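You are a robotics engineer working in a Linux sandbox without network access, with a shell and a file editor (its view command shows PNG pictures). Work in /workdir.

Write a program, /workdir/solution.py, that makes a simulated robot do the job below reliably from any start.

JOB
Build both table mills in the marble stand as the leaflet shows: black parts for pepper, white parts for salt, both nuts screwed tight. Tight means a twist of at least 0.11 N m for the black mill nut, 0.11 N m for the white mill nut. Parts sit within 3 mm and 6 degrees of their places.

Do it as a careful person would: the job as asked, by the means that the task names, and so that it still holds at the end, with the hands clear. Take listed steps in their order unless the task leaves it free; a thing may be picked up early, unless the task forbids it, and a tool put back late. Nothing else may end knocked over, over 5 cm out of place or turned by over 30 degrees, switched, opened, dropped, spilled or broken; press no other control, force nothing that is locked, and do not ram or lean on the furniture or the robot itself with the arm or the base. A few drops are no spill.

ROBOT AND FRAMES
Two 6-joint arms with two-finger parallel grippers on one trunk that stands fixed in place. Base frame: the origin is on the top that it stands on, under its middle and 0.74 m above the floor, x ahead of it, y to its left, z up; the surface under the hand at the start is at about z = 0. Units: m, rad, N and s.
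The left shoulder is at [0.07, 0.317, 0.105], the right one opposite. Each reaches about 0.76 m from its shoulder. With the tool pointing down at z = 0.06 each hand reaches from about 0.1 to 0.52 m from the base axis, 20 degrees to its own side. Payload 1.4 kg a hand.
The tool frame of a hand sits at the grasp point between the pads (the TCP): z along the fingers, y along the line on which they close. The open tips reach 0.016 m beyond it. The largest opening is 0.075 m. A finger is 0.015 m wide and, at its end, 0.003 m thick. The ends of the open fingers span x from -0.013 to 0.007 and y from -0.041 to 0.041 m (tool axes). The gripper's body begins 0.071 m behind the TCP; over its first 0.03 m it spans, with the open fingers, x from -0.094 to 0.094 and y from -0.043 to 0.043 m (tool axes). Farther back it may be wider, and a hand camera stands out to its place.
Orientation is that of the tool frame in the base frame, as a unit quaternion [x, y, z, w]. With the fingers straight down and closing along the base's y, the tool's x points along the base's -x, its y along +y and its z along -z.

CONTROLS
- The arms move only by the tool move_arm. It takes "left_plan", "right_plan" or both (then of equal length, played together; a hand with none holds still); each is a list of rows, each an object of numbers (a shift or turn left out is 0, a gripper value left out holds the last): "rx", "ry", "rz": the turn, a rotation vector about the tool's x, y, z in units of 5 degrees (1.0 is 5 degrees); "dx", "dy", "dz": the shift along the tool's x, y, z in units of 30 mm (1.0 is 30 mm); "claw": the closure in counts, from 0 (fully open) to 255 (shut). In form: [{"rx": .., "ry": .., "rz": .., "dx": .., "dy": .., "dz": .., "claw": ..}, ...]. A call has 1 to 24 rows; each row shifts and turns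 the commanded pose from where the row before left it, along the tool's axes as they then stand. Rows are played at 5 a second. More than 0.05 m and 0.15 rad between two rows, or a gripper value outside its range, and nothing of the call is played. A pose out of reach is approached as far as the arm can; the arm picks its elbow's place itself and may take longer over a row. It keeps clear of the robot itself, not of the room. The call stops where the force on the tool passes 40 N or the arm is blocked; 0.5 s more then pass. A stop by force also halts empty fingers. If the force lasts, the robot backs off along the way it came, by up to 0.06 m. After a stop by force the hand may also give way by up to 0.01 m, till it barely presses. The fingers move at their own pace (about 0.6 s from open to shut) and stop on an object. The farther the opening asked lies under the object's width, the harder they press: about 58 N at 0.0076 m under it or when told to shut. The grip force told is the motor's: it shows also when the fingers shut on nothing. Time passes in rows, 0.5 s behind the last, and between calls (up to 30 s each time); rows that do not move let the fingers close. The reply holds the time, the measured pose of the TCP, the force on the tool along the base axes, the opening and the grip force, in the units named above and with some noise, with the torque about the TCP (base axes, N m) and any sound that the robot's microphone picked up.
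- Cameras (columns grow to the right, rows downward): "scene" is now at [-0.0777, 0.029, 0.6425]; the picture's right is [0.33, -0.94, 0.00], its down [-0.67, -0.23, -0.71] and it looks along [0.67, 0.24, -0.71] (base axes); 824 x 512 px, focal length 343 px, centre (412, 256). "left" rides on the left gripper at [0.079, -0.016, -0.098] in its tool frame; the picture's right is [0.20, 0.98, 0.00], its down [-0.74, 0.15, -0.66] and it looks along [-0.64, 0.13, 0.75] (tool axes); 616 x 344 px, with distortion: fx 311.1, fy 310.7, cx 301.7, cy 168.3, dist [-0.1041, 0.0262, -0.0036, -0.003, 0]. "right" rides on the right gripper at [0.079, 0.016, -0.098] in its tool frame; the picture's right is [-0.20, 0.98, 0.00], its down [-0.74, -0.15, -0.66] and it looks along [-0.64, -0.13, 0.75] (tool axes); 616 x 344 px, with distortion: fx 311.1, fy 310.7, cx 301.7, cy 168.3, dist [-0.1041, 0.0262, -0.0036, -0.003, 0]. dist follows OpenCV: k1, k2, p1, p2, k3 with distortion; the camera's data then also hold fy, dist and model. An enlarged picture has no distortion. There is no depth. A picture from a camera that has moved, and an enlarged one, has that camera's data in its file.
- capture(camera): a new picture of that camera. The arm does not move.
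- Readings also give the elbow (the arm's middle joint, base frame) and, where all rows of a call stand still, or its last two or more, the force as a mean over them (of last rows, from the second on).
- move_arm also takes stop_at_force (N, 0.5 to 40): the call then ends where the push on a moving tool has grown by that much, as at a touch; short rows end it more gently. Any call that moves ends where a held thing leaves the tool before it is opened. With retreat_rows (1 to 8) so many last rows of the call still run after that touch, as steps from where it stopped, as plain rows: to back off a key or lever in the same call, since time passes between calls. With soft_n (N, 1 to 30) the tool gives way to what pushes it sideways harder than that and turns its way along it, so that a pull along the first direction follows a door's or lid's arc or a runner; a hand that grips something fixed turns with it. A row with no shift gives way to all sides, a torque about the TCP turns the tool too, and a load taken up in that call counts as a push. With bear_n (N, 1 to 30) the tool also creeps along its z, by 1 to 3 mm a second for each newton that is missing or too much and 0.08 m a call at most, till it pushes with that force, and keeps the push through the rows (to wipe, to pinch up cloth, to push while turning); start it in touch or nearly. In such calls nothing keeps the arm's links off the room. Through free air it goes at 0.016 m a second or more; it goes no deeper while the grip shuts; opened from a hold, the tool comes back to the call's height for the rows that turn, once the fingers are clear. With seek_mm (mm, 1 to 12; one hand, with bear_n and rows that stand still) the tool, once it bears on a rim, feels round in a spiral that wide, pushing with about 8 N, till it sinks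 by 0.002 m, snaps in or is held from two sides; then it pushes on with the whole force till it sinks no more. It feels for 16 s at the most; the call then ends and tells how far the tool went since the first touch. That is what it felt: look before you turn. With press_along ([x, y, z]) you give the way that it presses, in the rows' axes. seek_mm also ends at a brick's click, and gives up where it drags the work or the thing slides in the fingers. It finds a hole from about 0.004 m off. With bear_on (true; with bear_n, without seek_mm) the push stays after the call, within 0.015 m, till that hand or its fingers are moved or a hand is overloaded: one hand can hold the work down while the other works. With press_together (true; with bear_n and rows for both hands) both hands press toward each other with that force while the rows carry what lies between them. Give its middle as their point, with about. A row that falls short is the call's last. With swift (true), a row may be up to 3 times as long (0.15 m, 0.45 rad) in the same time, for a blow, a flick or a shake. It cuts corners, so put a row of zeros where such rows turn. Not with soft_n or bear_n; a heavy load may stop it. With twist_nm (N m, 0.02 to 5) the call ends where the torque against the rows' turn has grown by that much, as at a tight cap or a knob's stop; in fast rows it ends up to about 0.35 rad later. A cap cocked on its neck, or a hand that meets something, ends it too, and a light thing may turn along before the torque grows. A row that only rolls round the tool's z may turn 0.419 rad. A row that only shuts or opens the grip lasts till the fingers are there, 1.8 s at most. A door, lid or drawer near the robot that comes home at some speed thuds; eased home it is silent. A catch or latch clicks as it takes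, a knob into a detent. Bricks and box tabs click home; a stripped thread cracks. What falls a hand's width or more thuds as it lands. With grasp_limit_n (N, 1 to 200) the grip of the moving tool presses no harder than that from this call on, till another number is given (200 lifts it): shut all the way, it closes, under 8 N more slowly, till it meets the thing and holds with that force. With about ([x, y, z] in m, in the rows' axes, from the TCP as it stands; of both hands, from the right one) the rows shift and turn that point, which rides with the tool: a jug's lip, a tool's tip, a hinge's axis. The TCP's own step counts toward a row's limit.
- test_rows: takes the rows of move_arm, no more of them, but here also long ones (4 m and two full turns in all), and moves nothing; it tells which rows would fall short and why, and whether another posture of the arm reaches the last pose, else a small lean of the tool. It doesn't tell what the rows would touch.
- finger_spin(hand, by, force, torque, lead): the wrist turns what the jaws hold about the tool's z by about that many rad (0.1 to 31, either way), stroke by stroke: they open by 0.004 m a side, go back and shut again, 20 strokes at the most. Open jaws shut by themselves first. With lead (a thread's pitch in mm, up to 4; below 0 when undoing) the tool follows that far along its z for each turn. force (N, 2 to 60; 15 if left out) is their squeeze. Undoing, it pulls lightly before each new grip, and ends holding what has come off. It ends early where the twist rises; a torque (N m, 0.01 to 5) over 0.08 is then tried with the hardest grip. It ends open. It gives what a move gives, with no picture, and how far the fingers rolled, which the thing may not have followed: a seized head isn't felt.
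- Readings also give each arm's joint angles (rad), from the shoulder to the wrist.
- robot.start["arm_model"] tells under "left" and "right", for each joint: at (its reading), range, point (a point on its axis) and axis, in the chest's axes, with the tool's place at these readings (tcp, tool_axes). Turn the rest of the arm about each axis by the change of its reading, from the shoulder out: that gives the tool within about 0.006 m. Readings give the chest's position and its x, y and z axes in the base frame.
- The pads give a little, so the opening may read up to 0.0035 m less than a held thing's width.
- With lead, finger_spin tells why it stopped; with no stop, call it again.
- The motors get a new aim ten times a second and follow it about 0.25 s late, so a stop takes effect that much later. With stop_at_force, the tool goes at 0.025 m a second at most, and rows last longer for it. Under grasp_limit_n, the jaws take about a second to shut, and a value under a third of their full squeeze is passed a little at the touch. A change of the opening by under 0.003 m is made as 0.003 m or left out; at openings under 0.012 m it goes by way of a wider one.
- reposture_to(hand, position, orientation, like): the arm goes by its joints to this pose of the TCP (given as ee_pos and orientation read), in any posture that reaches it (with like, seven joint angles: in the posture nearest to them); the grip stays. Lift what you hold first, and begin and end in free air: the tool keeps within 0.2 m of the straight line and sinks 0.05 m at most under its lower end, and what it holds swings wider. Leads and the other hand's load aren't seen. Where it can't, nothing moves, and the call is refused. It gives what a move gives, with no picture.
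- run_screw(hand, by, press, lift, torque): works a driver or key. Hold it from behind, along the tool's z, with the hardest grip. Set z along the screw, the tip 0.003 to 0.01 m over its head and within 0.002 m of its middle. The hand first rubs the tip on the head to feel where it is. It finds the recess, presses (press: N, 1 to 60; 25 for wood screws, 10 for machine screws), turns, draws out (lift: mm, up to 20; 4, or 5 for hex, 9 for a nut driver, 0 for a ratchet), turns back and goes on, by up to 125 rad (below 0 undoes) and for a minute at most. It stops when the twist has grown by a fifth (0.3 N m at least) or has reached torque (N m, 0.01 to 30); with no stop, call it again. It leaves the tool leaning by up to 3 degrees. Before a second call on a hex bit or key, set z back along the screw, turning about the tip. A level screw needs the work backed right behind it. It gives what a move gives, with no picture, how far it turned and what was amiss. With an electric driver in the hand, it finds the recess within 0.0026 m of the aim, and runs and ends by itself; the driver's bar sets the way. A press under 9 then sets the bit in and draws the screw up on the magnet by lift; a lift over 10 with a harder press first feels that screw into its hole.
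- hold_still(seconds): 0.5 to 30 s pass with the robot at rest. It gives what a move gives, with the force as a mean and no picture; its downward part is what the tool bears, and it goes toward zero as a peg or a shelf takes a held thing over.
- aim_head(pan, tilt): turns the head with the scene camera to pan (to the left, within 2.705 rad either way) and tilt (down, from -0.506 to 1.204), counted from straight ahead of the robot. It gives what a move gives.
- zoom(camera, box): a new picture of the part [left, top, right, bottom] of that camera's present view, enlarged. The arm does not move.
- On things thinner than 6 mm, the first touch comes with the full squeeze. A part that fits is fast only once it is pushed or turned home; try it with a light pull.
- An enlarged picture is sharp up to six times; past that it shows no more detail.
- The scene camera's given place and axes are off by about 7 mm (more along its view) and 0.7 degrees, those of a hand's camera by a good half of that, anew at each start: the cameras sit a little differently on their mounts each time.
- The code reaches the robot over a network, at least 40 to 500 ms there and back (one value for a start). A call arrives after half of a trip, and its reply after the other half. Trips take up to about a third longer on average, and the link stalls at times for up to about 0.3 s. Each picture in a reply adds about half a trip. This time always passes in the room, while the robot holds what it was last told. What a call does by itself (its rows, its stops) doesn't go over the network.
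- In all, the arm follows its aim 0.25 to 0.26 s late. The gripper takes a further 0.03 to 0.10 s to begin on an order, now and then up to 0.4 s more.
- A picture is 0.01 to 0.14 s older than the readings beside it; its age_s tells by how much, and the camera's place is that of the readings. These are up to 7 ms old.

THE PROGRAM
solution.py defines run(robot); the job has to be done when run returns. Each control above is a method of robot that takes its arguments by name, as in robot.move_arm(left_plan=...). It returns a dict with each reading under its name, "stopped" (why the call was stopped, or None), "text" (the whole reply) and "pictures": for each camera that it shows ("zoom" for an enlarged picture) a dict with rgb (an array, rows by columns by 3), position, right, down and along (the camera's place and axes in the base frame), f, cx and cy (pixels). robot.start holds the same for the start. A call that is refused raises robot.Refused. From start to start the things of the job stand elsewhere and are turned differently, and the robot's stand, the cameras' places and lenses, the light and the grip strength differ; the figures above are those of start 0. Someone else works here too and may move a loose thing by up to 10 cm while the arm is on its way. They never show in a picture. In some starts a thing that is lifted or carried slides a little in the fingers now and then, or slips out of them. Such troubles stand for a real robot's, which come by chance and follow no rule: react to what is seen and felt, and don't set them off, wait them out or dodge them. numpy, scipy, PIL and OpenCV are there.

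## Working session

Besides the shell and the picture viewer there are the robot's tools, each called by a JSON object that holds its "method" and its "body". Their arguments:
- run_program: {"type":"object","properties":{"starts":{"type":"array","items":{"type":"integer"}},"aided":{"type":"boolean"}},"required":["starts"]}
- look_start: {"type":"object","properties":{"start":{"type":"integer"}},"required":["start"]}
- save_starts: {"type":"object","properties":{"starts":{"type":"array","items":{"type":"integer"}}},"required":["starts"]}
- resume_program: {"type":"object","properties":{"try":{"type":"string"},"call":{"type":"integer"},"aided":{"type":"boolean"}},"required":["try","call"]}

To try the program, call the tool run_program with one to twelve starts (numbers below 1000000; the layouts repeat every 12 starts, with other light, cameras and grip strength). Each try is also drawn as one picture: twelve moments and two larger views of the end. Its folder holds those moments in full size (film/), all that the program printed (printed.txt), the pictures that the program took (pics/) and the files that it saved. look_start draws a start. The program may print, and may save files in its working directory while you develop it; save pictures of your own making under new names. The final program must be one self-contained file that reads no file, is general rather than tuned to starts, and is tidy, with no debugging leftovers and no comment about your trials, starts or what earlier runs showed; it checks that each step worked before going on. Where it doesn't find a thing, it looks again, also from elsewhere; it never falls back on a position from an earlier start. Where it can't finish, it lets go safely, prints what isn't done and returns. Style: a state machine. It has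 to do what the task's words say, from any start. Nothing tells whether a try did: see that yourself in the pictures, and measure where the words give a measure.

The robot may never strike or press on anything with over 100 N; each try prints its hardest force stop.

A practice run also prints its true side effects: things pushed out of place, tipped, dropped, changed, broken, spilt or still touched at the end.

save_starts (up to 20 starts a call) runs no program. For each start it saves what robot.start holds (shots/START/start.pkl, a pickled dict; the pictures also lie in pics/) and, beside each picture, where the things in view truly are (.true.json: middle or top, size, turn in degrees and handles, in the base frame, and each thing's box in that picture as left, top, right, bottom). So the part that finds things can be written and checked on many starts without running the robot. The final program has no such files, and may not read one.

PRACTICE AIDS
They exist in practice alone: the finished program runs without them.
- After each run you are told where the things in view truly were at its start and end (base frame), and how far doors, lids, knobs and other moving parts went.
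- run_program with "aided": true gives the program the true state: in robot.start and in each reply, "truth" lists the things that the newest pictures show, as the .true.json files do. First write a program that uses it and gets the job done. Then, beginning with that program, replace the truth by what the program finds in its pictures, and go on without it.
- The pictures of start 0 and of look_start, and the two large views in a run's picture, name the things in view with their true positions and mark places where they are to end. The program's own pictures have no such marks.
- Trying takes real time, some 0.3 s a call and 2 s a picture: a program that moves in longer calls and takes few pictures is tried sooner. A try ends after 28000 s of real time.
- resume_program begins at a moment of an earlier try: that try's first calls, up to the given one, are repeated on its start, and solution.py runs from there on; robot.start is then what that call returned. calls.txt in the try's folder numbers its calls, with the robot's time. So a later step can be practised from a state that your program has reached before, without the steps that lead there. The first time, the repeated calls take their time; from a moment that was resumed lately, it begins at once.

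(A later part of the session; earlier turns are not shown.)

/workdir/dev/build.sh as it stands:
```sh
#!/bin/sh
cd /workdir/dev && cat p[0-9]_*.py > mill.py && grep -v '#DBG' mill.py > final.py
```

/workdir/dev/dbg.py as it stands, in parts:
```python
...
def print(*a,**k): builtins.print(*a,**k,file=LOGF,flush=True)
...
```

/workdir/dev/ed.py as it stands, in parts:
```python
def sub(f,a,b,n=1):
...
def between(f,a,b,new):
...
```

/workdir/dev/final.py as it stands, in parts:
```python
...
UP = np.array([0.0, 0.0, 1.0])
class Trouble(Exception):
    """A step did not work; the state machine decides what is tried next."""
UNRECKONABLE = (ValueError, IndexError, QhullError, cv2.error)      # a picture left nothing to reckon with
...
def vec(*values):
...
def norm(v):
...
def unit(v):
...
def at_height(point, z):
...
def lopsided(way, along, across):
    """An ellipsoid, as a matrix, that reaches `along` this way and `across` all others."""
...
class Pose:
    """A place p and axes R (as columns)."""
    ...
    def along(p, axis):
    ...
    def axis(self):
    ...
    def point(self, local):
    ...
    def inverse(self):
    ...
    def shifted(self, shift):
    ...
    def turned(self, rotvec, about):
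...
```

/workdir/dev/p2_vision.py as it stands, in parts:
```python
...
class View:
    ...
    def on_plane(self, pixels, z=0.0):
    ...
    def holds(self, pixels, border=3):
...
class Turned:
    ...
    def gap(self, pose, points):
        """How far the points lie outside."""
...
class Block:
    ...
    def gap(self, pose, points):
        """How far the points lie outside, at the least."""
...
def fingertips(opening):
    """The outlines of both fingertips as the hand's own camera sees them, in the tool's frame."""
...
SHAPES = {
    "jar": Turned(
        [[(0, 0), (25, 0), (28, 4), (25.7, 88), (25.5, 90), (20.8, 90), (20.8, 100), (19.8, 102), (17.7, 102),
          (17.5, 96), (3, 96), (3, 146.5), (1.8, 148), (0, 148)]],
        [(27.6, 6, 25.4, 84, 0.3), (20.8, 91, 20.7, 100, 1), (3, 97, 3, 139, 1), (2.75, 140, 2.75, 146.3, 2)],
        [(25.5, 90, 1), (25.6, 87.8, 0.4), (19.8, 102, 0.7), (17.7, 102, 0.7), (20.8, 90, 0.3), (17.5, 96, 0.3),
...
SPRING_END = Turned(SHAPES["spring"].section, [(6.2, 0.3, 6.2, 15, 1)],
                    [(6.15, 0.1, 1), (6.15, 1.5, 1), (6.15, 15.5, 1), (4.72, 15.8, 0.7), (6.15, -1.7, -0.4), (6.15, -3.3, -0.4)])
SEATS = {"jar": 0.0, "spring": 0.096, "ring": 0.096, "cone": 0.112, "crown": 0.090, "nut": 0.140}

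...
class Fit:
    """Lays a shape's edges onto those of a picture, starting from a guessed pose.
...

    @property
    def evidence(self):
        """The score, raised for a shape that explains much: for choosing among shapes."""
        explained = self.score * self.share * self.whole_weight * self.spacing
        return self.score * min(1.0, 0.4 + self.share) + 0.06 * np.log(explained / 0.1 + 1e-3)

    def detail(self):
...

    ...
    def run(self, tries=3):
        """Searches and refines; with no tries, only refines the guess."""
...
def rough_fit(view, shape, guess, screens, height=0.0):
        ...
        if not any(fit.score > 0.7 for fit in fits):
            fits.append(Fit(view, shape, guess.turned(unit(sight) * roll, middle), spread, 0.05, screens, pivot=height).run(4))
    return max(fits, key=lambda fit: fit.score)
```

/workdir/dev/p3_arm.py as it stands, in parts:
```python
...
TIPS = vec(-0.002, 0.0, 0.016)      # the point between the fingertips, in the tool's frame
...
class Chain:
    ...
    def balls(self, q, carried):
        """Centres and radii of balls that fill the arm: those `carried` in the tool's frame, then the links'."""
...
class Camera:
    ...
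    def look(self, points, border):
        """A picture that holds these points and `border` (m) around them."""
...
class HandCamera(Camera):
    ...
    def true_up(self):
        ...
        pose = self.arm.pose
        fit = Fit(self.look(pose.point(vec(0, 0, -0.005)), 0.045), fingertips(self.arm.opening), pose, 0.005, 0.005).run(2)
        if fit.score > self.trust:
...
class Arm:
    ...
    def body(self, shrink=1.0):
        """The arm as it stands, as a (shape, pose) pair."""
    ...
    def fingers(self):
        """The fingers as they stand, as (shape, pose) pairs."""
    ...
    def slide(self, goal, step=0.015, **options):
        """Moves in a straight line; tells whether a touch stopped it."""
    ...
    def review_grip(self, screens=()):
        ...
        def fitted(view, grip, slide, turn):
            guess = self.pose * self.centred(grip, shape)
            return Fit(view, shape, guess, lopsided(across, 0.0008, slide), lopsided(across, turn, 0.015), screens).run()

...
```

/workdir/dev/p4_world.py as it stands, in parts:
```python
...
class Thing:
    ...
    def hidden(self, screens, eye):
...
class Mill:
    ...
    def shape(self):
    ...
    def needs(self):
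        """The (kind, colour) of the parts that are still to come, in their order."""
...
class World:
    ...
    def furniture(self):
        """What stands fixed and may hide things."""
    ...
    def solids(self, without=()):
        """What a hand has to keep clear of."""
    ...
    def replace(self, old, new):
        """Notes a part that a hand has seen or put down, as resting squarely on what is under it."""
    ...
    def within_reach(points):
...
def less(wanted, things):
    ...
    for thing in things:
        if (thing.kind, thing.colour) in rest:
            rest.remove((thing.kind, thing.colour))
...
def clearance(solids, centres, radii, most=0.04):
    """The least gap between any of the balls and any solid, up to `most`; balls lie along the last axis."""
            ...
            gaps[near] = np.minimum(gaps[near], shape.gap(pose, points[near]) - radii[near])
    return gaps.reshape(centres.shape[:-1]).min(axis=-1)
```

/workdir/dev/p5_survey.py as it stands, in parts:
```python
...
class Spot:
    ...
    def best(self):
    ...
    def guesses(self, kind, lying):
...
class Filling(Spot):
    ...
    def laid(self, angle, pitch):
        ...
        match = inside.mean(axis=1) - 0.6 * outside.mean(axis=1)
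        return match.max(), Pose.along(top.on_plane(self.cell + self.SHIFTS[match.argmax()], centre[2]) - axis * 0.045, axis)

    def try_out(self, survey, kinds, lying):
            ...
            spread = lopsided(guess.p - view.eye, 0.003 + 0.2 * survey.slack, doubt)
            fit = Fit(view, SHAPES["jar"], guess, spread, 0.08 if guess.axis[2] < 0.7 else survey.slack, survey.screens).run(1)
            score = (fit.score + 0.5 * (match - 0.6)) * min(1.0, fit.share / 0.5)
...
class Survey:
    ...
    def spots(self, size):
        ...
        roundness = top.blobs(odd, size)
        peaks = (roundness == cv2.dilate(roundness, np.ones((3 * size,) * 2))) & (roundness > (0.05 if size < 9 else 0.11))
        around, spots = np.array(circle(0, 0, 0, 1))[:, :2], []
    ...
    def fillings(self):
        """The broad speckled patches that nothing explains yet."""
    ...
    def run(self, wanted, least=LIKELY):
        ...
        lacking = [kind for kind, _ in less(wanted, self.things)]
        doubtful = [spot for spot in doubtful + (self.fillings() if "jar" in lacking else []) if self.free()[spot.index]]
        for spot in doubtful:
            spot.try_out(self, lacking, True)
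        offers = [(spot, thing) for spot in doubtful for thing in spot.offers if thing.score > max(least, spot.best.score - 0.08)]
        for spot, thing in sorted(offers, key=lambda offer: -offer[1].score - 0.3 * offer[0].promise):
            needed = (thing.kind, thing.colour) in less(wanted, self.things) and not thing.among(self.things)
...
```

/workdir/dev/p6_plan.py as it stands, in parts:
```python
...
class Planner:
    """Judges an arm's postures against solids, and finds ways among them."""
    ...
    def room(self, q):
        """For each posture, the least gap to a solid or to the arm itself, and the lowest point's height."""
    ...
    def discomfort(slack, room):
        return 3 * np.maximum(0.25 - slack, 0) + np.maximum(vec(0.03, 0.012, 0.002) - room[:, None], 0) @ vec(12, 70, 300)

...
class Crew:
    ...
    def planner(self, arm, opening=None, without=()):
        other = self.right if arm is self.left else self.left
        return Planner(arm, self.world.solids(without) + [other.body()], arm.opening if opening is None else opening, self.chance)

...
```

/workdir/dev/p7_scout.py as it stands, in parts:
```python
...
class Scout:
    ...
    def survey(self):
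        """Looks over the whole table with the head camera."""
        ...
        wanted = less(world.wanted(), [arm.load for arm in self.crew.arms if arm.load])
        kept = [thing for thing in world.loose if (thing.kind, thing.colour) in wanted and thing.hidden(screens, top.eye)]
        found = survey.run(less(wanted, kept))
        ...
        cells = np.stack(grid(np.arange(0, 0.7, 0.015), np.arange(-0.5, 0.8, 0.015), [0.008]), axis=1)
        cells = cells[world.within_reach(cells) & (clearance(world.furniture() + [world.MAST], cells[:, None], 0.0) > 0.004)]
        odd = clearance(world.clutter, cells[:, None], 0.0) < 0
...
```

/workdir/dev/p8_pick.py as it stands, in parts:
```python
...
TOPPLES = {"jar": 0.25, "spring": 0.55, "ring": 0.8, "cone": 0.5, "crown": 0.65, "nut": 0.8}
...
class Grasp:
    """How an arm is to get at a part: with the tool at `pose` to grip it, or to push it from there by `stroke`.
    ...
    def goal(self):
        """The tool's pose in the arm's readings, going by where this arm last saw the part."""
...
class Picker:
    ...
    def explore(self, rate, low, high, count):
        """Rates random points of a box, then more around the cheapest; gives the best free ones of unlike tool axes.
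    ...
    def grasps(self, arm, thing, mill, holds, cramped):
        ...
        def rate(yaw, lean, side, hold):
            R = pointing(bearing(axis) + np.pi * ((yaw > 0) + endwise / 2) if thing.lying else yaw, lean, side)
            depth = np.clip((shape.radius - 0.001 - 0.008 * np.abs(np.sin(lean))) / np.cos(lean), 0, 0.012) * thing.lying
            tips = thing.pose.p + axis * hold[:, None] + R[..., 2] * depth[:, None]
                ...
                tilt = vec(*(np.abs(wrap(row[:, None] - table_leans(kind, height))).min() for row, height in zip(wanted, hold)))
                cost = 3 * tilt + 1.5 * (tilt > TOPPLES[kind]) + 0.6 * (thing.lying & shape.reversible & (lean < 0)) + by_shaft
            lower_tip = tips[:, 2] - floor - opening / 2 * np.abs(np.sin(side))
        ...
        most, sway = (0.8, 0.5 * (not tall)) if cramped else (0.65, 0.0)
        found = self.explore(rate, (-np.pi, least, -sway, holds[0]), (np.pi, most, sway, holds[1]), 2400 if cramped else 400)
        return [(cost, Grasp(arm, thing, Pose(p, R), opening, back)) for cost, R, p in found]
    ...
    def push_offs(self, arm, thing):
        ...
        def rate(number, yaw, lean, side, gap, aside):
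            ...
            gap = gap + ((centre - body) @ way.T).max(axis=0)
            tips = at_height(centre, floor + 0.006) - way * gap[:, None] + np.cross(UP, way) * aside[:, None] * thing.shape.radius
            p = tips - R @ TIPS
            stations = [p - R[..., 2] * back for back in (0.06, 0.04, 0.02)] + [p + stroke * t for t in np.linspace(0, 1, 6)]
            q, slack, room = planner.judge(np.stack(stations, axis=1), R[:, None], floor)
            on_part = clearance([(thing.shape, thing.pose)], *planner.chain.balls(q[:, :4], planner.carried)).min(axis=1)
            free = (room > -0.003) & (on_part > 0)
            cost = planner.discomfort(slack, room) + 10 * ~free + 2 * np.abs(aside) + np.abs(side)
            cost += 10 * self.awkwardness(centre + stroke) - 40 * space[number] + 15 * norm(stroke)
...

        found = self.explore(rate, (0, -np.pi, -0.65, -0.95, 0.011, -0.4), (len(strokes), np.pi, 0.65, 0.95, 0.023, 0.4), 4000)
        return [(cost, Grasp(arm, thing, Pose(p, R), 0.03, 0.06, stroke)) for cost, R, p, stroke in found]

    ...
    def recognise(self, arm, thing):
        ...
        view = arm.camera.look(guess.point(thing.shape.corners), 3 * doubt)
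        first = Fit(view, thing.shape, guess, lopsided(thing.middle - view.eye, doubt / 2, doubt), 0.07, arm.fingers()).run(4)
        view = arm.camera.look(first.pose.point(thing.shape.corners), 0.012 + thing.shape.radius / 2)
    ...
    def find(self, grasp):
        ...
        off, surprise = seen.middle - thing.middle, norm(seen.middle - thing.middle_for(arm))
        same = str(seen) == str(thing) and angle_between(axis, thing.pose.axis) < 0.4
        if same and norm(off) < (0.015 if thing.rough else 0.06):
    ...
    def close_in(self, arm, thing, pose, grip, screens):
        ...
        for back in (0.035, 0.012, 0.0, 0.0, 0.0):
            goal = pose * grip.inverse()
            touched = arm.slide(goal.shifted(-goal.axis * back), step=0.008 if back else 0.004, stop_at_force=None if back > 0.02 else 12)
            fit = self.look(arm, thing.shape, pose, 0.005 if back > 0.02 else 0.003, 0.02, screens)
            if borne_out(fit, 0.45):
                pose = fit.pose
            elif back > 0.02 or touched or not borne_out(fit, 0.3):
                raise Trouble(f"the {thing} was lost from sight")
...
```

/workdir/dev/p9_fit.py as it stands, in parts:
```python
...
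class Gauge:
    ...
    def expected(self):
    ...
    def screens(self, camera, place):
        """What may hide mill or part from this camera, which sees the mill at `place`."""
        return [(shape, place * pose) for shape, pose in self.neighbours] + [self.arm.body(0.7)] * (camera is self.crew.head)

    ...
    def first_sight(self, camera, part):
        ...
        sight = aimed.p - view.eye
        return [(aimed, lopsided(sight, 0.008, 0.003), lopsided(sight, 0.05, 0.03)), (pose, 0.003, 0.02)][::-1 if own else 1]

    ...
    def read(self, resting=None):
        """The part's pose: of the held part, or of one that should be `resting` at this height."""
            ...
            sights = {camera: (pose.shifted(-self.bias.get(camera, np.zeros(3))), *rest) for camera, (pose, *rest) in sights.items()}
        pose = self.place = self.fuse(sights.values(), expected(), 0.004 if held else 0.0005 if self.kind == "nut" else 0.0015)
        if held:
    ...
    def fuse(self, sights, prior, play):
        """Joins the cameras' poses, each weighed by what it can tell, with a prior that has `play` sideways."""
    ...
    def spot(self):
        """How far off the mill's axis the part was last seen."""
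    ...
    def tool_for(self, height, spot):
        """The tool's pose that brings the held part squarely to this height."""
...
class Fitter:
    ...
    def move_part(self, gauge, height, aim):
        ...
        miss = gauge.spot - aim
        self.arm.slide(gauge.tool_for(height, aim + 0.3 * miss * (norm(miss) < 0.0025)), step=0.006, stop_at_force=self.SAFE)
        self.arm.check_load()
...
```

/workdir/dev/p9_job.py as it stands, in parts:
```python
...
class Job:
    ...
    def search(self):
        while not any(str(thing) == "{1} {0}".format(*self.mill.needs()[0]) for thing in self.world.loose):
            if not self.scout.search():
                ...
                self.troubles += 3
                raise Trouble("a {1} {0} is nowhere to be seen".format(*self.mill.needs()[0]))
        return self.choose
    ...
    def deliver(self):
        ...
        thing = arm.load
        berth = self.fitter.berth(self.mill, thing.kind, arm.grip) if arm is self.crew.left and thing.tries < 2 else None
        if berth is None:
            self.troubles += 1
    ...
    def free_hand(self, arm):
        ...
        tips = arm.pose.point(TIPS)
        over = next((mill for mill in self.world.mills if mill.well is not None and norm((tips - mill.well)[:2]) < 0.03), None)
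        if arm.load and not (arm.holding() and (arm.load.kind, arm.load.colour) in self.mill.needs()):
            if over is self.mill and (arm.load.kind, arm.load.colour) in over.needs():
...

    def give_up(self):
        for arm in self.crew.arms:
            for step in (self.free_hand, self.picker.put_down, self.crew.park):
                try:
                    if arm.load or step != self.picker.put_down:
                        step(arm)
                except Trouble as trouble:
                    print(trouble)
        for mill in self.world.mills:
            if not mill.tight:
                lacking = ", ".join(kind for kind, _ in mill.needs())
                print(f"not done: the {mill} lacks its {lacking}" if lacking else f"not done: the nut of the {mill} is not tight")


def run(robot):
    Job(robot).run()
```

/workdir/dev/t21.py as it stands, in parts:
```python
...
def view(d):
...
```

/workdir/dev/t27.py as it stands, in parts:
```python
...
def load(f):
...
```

```bash
cd /workdir/dev; cat > /tmp/e.py <<'E'
from ed import *
V,A,Wd,S,P,Sc,K,F,J='p2_vision.py p3_arm.py p4_world.py p5_survey.py p6_plan.py p7_scout.py p8_pick.py p9_fit.py p9_job.py'.split()
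sub(V,'''[(6.15, 0.1, 1), (6.15, 1.5, 1), (6.15, 15.5, 1), (4.72, 15.8, 0.7), (6.15, -1.7, -0.4), (6.15, -3.3, -0.4)])''','''[(6.15, 0.1, 1), (6.15, 1.5, 1), (6.15, 15.5, 1), (4.72, 15.8, 0.7),
                     (6.15, -1.7, -0.4), (6.15, -3.3, -0.4)])''')
sub(V,'''            fits.append(Fit(view, shape, guess.turned(unit(sight) * roll, middle), spread, 0.05, screens, pivot=height).run(4))''','''            rolled = guess.turned(unit(sight) * roll, middle)
            fits.append(Fit(view, shape, rolled, spread, 0.05, screens, pivot=height).run(4))''')
sub(A,'''        fit = Fit(self.look(pose.point(vec(0, 0, -0.005)), 0.045), fingertips(self.arm.opening), pose, 0.005, 0.005).run(2)''','''        view = self.look(pose.point(vec(0, 0, -0.005)), 0.045)
        fit = Fit(view, fingertips(self.arm.opening), pose, 0.005, 0.005).run(2)''')
sub(A,'''            return Fit(view, shape, guess, lopsided(across, 0.0008, slide), lopsided(across, turn, 0.015), screens).run()''','''            spread, tilt = lopsided(across, 0.0008, slide), lopsided(across, turn, 0.015)
            return Fit(view, shape, guess, spread, tilt, screens).run()''')
sub(S,'''        return match.max(), Pose.along(top.on_plane(self.cell + self.SHIFTS[match.argmax()], centre[2]) - axis * 0.045, axis)''','''        centre = top.on_plane(self.cell + self.SHIFTS[match.argmax()], centre[2])
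        return match.max(), Pose.along(centre - axis * 0.045, axis)''')
sub(S,'''            fit = Fit(view, SHAPES["jar"], guess, spread, 0.08 if guess.axis[2] < 0.7 else survey.slack, survey.screens).run(1)''','''            tilt = 0.08 if guess.axis[2] < 0.7 else survey.slack
            fit = Fit(view, SHAPES["jar"], guess, spread, tilt, survey.screens).run(1)''')
sub(S,'''        peaks = (roundness == cv2.dilate(roundness, np.ones((3 * size,) * 2))) & (roundness > (0.05 if size < 9 else 0.11))''','''        peaks = roundness == cv2.dilate(roundness, np.ones((3 * size,) * 2))
        peaks &= roundness > (0.05 if size < 9 else 0.11)''')
sub(S,'''        doubtful = [spot for spot in doubtful + (self.fillings() if "jar" in lacking else []) if self.free()[spot.index]]''','''        doubtful += self.fillings() if "jar" in lacking else []
        doubtful = [spot for spot in doubtful if self.free()[spot.index]]''')
sub(S,'''        offers = [(spot, thing) for spot in doubtful for thing in spot.offers if thing.score > max(least, spot.best.score - 0.08)]''','''        offers = [(spot, thing) for spot in doubtful for thing in spot.offers
                  if thing.score > max(least, spot.best.score - 0.08)]''')
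sub(P,'''        return 3 * np.maximum(0.25 - slack, 0) + np.maximum(vec(0.03, 0.012, 0.002) - room[:, None], 0) @ vec(12, 70, 300)''','''        tight = np.maximum(vec(0.03, 0.012, 0.002) - room[:, None], 0) @ vec(12, 70, 300)
        return tight + 3 * np.maximum(0.25 - slack, 0)''')
sub(P,'''        return Planner(arm, self.world.solids(without) + [other.body()], arm.opening if opening is None else opening, self.chance)''','''        solids = self.world.solids(without) + [other.body()]
        return Planner(arm, solids, arm.opening if opening is None else opening, self.chance)''')
sub(Sc,'''        kept = [thing for thing in world.loose if (thing.kind, thing.colour) in wanted and thing.hidden(screens, top.eye)]''','''        kept = [thing for thing in world.loose if thing.label in wanted and thing.hidden(screens, top.eye)]''')
sub(Sc,'''        cells = cells[world.within_reach(cells) & (clearance(world.furniture() + [world.MAST], cells[:, None], 0.0) > 0.004)]''','''        bare = clearance(world.furniture() + [world.MAST], cells[:, None], 0.0) > 0.004
        cells = cells[bare & world.within_reach(cells)]''')
sub(Wd,'''    @property
    def middle(self):''','''    @property
    def label(self):
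        return self.kind, self.colour

    @property
    def middle(self):''')
for f in (Wd,S,Sc,J):
    sub(f,'(thing.kind, thing.colour)','thing.label',0)
sub(J,'(arm.load.kind, arm.load.colour)','arm.load.label',0)
sub(J,'''        while not any(str(thing) == "{1} {0}".format(*self.mill.needs()[0]) for thing in self.world.loose):''','''        kind, colour = self.mill.needs()[0]
        while not any(thing.label == (kind, colour) for thing in self.world.loose):''')
sub(J,'''raise Trouble("a {1} {0} is nowhere to be seen".format(*self.mill.needs()[0]))''','''raise Trouble(f"a {colour} {kind} is nowhere to be seen")''')
sub(K,'str(seen) == str(thing)','seen.label == thing.label')
sub(K,'''            depth = np.clip((shape.radius - 0.001 - 0.008 * np.abs(np.sin(lean))) / np.cos(lean), 0, 0.012) * thing.lying''','''            depth = (shape.radius - 0.001 - 0.008 * np.abs(np.sin(lean))) / np.cos(lean)
            depth = np.clip(depth, 0, 0.012) * thing.lying''')
sub(K,'''                cost = 3 * tilt + 1.5 * (tilt > TOPPLES[kind]) + 0.6 * (thing.lying & shape.reversible & (lean < 0)) + by_shaft''','''                cost = 3 * tilt + 1.5 * (tilt > TOPPLES[kind]) + by_shaft
                cost += 0.6 * (thing.lying & shape.reversible & (lean < 0))''')
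sub(K,'''        found = self.explore(rate, (-np.pi, least, -sway, holds[0]), (np.pi, most, sway, holds[1]), 2400 if cramped else 400)''','''        low, high = (-np.pi, least, -sway, holds[0]), (np.pi, most, sway, holds[1])
        found = self.explore(rate, low, high, 2400 if cramped else 400)''')
sub(K,'''            tips = at_height(centre, floor + 0.006) - way * gap[:, None] + np.cross(UP, way) * aside[:, None] * thing.shape.radius
            p = tips - R @ TIPS
            stations = [p - R[..., 2] * back for back in (0.06, 0.04, 0.02)] + [p + stroke * t for t in np.linspace(0, 1, 6)]
''','''            behind = np.cross(UP, way) * aside[:, None] * thing.shape.radius - way * gap[:, None]
            p = at_height(centre, floor + 0.006) + behind - R @ TIPS
            stations = [p - R[..., 2] * back for back in (0.06, 0.04, 0.02)]
            stations += [p + stroke * t for t in np.linspace(0, 1, 6)]
''')
sub(K,'''            on_part = clearance([(thing.shape, thing.pose)], *planner.chain.balls(q[:, :4], planner.carried)).min(axis=1)
            free = (room > -0.003) & (on_part > 0)
''','''            on_part = clearance([(thing.shape, thing.pose)], *planner.chain.balls(q[:, :4], planner.carried))
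            free = (room > -0.003) & (on_part.min(axis=1) > 0)
''')
sub(K,'''        found = self.explore(rate, (0, -np.pi, -0.65, -0.95, 0.011, -0.4), (len(strokes), np.pi, 0.65, 0.95, 0.023, 0.4), 4000)
        return [(cost, Grasp(arm, thing, Pose(p, R), 0.03, 0.06, stroke)) for cost, R, p, stroke in found]''','''        low, high = (0, -np.pi, -0.65, -0.95, 0.011, -0.4), (len(strokes), np.pi, 0.65, 0.95, 0.023, 0.4)
        found = self.explore(rate, low, high, 4000)
        return [(cost, Grasp(arm, thing, Pose(p, R), 0.03, 0.06, stroke)) for cost, R, p, stroke in found]''')
sub(K,'''        first = Fit(view, thing.shape, guess, lopsided(thing.middle - view.eye, doubt / 2, doubt), 0.07, arm.fingers()).run(4)''','''        spread = lopsided(thing.middle - view.eye, doubt / 2, doubt)
        first = Fit(view, thing.shape, guess, spread, 0.07, arm.fingers()).run(4)''')
sub(K,'''            goal = pose * grip.inverse()
            touched = arm.slide(goal.shifted(-goal.axis * back), step=0.008 if back else 0.004, stop_at_force=None if back > 0.02 else 12)
            fit = self.look(arm, thing.shape, pose, 0.005 if back > 0.02 else 0.003, 0.02, screens)
''','''            goal, far = pose * grip.inverse(), back > 0.02
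            touched = arm.slide(goal.shifted(-goal.axis * back), 0.008 if back else 0.004, stop_at_force=None if far else 12)
            fit = self.look(arm, thing.shape, pose, 0.005 if far else 0.003, 0.02, screens)
'''.replace('''            touched = arm.slide(goal.shifted(-goal.axis * back), 0.008 if back else 0.004, stop_at_force=None if far else 12)
''','''            station = goal.shifted(-goal.axis * back)
            touched = arm.slide(station, step=0.008 if back else 0.004, stop_at_force=None if far else 12)
'''))
sub(K,'elif back > 0.02 or touched or','elif far or touched or')
sub(F,'''        return [(shape, place * pose) for shape, pose in self.neighbours] + [self.arm.body(0.7)] * (camera is self.crew.head)''','''        neighbours = [(shape, place * pose) for shape, pose in self.neighbours]
        return neighbours + [self.arm.body(0.7)] * (camera is self.crew.head)''')
sub(F,'''        return [(aimed, lopsided(sight, 0.008, 0.003), lopsided(sight, 0.05, 0.03)), (pose, 0.003, 0.02)][::-1 if own else 1]''','''        guesses = [(aimed, lopsided(sight, 0.008, 0.003), lopsided(sight, 0.05, 0.03)), (pose, 0.003, 0.02)]
        return guesses[::-1] if own else guesses''')
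sub(F,'''        pose = self.place = self.fuse(sights.values(), expected(), 0.004 if held else 0.0005 if self.kind == "nut" else 0.0015)''','''        play = 0.004 if held else 0.0005 if self.kind == "nut" else 0.0015
        pose = self.place = self.fuse(sights.values(), expected(), play)''')
sub(F,'''        self.arm.slide(gauge.tool_for(height, aim + 0.3 * miss * (norm(miss) < 0.0025)), step=0.006, stop_at_force=self.SAFE)''','''        goal = gauge.tool_for(height, aim + 0.3 * miss * (norm(miss) < 0.0025))
        self.arm.slide(goal, step=0.006, stop_at_force=self.SAFE)''')
sub(J,'''        berth = self.fitter.berth(self.mill, thing.kind, arm.grip) if arm is self.crew.left and thing.tries < 2 else None
''','''        fitting = arm is self.crew.left and thing.tries < 2
        berth = self.fitter.berth(self.mill, thing.kind, arm.grip) if fitting else None
''')
sub(J,'''        over = next((mill for mill in self.world.mills if mill.well is not None and norm((tips - mill.well)[:2]) < 0.03), None)
''','''        mills = [mill for mill in self.world.mills if mill.well is not None]
        over = next((mill for mill in mills if norm((tips - mill.well)[:2]) < 0.03), None)
''')
between(J,'    def give_up(self):','def run(robot)','''    def give_up(self):
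        """Stands what the hands hold on the table, parks the arms and tells what is not done."""
        for arm in self.crew.arms:
            for step in (self.free_hand, self.picker.put_down, self.crew.park):
                try:
                    if arm.load or step != self.picker.put_down:
                        step(arm)
                except (Trouble, *UNRECKONABLE) as trouble:
                    print(trouble)
        for mill in self.world.mills:
            if mill.needs():
                print(f"not done: the {mill} lacks its {', '.join(kind for kind, _ in mill.needs())}")
            elif not mill.tight:
                print(f"not done: the nut of the {mill} is not tight")


''')
sub(Wd,'''    return gaps.reshape(centres.shape[:-1]).min(axis=-1)
''','''    return gaps.reshape(centres.shape[:-1]).min(axis=-1)
''')
E
PYTHONPATH=. python /tmp/e.py && python wrapl.py w | cut -c1-125; sed -i 's#cat p\[0-9\]_\*.py > mill.py#cat p[0-9]_*.py | sed "s/^\\# ------.*/\\n\&/" | cat -s | python -c "import sys,re; print(re.sub(r\\"\\\\n+(class |def |\\# -----)\\",lambda m:\\"\\\\n\\\\n\\\\n\\"+m[1],sys.stdin.read()),end=\\"\\")" > mill.py#' /dev/null; sh build.sh; python lint.py; awk 'length($0)>120' final.py; grep -n -B3 -A2 "^# -----" final.py | head -60
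```

```text
OK   outer, z) for x, z, thickness in piece] for outer in (0, 1)] // for piece in (end, root)]
OK   de * opening / MM / 2, 0), weight) for side in (near, -near) // for line, weight in FINGERS[side][0].lines]
OK   .view.sample(self.view.rgb, self.view.project(points))[:, 2] // for points in (self.skin(), around))
OK   self.first_grip.turned(vec(0, turn, 0), TIPS), 0.005, 0.12) // for turn in (-0.75, -0.5, -0.25, 0.25, 0.5, 0.75)]
OK   norm(self.middle - other.middle) < 0.02 + self.shape.radius // for other in things)
OK   .072, 0.072, 9)[:, None] * vec(0, 1, 0), np.full(9, 0.039)), // Pose((0.06, y, 0.041)))
OK   self.seen * np.maximum(np.clip((tint - 0.035) / 0.07, 0, 1), // np.clip((0.58 - self.light) / 0.2, 0, 1))
OK   (cv2.GaussianBlur(np.einsum("ijk,ijk->ij", a, b), (0, 0), 3) // for a, b in ((gx, gx), (gy, gy), (gx, gy)))
OK   corners = [(foot + slope * y + back, y, z) for y in ends // for back, z in ((0, 0), (0.15, 0.265), (0.2, 0.265
OK   label + letters)) / top.shade(fit.pose.point(label + bare))) // for label in LABELS]
OK   d, guess) for kind in self.KINDS[self.size] if kind in kinds // for guess in self.guesses(kind, lying)]
OK   peckle, top.project(centre + points) + self.SHIFTS[:, None]) // for points in (inside, outside))
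OK   lf.top.on_plane(self.cell, self.floor + z) - UP * z), 0.013) // for z in (0.04, 0.065, 0.09)]
OK   e, pitch) for angle in np.arange(0, 2 * np.pi, np.pi / 36)), // key=lambda pair: -pair[0])
OK   np.abs(wrap(row[:, None] - table_leans(kind, height))).min() // for row, height in zip(wanted, hold)))
OK   lf.neighbours = [(other.shape, Pose(other.well - mill.well)) // for other in crew.world.mills if other.parts and o
OK   stand = Block(place.point(STAND.corners) / MM, // [(place.point(line) / MM, weight) for line, weight
OK   : (pose.shifted(-self.bias.get(camera, np.zeros(3))), *rest) // for camera, (pose, *rest) in sights.items()}
OK   s = {camera: seen.on_axis(self.key) - pose.on_axis(self.key) // for camera, (seen, *_) in sights.items()}
OK   screens += [(drum(18, 160), Pose(other.well)) // for other in self.world.mills if other.parts and o
OK   return [self.arm.pose.turned(frame.axis * turn, frame.p) // for turn in np.linspace(0, angle, int(abs(angle) /
unused local try_out {'lying', 'kinds'}
attrs never read set()
28-UNRECKONABLE = (ValueError, IndexError, QhullError, cv2.error)      # a picture left nothing to reckon with
29-
30-
31:# ---------------------------------------------------------------------------------- geometry
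32-
33-def vec(*values):
--
129-ORIGIN = Pose(np.zeros(3))
130-
131-
132:# ---------------------------------------------------------------------------------- pictures
133-
134-class View:
--
222-        return self.edge_worth(across, along), norm(across)
223-
224-
225:# ---------------------------------------------------------------------------------- shapes
226-
227-def circle(x, y, z, radius):
--
483-SEATS = {"jar": 0.0, "spring": 0.096, "ring": 0.096, "cone": 0.112, "crown": 0.090, "nut": 0.140}
484-
485-
486:# ---------------------------------------------------------------------------------- fitting
487-
488-class Fit:
--
644-            fits.append(Fit(view, shape, rolled, spread, 0.05, screens, pivot=height).run(4))
645-    return max(fits, key=lambda fit: fit.score)
646-
647:# ---------------------------------------------------------------------------------- the robot
648-
649-TIPS = vec(-0.002, 0.0, 0.016)      # the point between the fingertips, in the tool's frame
--
993-        self.open(self.load.opening)
994-        self.load = None
995-
996:# ---------------------------------------------------------------------------------- the world
997-
998-COLOURS = ("black", "white")
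--
1167-            gaps[near] = np.minimum(gaps[near], shape.gap(pose, points[near]) - radii[near])
1168-    return gaps.reshape(centres.shape[:-1]).min(axis=-1)
1169-
1170:# ---------------------------------------------------------------------------------- the survey
1171-
1172-class TopView(View):
--
1568-        return [prism(outline[::3], height) for mask, height in ((rest, 0.035), (broad, 0.21))
1569-                for outline in self.top.patches(mask, 150) if self.world.within_reach(outline).any()]
1570-
1571:# ---------------------------------------------------------------------------------- planning
1572-
1573-PARK = vec(0.0, -0.5, 1.1, 0.97, 0.0, 0.0)      # out of the head camera's sight of the table
--
1723-            arm.camera.true_up()
1724-        self.head = HeadCamera(self.link)
1725-
1726:# ---------------------------------------------------------------------------------- looking aboutsed: -e expression #1, char 62: unknown option to 's'
```

```bash
cd /workdir; ls dev; wc -l dev/p[0-9]_*.py; cat dev/build.sh
```

```text
__pycache__
bak10
bak6
bak7
bak8
bak9
build.sh
crops.py
dbg.py
ds.py
e1.py
e2.py
e3.py
e4.py
e5.py
e6.py
ed.py
emu.py
exp_aided1.py
final.py
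final_032.py
g.sh
geo.py
gr.py
hc.py
jars.pkl
jl.sh
kin0.py
lay.py
lg.sh
lib0.py
lint.py
log.txt
mill.py
mont.py
ov.py
ovs.py
p1_base.py
p2_vision.py
p3_arm.py
p4_world.py
p5_survey.py
p6_plan.py
p7_scout.py
p8_pick.py
p9_fit.py
p9_job.py
pics.py
plot.py
rec.py
rep.py
rs.sh
show.py
sm.py
stub.py
stub_inject.py
t1.py
t10.py
t11.py
t12.py
t13.py
t14.py
t15.py
t16.py
t17.py
t18.py
t19.py
t2.py
t20.py
t21.py
t22.py
t23.py
t24.py
t25.py
t26.py
t27.py
t28.py
t29.py
t3.py
t30.py
t31.py
t32.py
t33.py
t34.py
t35.py
t36.py
t37.py
t38.py
t39.py
t4.py
t40.py
t41.py
t42.py
t43.py
t44.py
t45.py
t46.py
t5.py
t6.py
t7.py
t8.py
t9.py
vt.py
wrapl.py
   130 dev/p1_base.py
   515 dev/p2_vision.py
   349 dev/p3_arm.py
   174 dev/p4_world.py
   401 dev/p5_survey.py
   155 dev/p6_plan.py
   109 dev/p7_scout.py
   381 dev/p8_pick.py
   438 dev/p9_fit.py
   191 dev/p9_job.py
  2843 total
#!/bin/sh
cd /workdir/dev && cat p[0-9]_*.py > mill.py && grep -v '#DBG' mill.py > final.py
```

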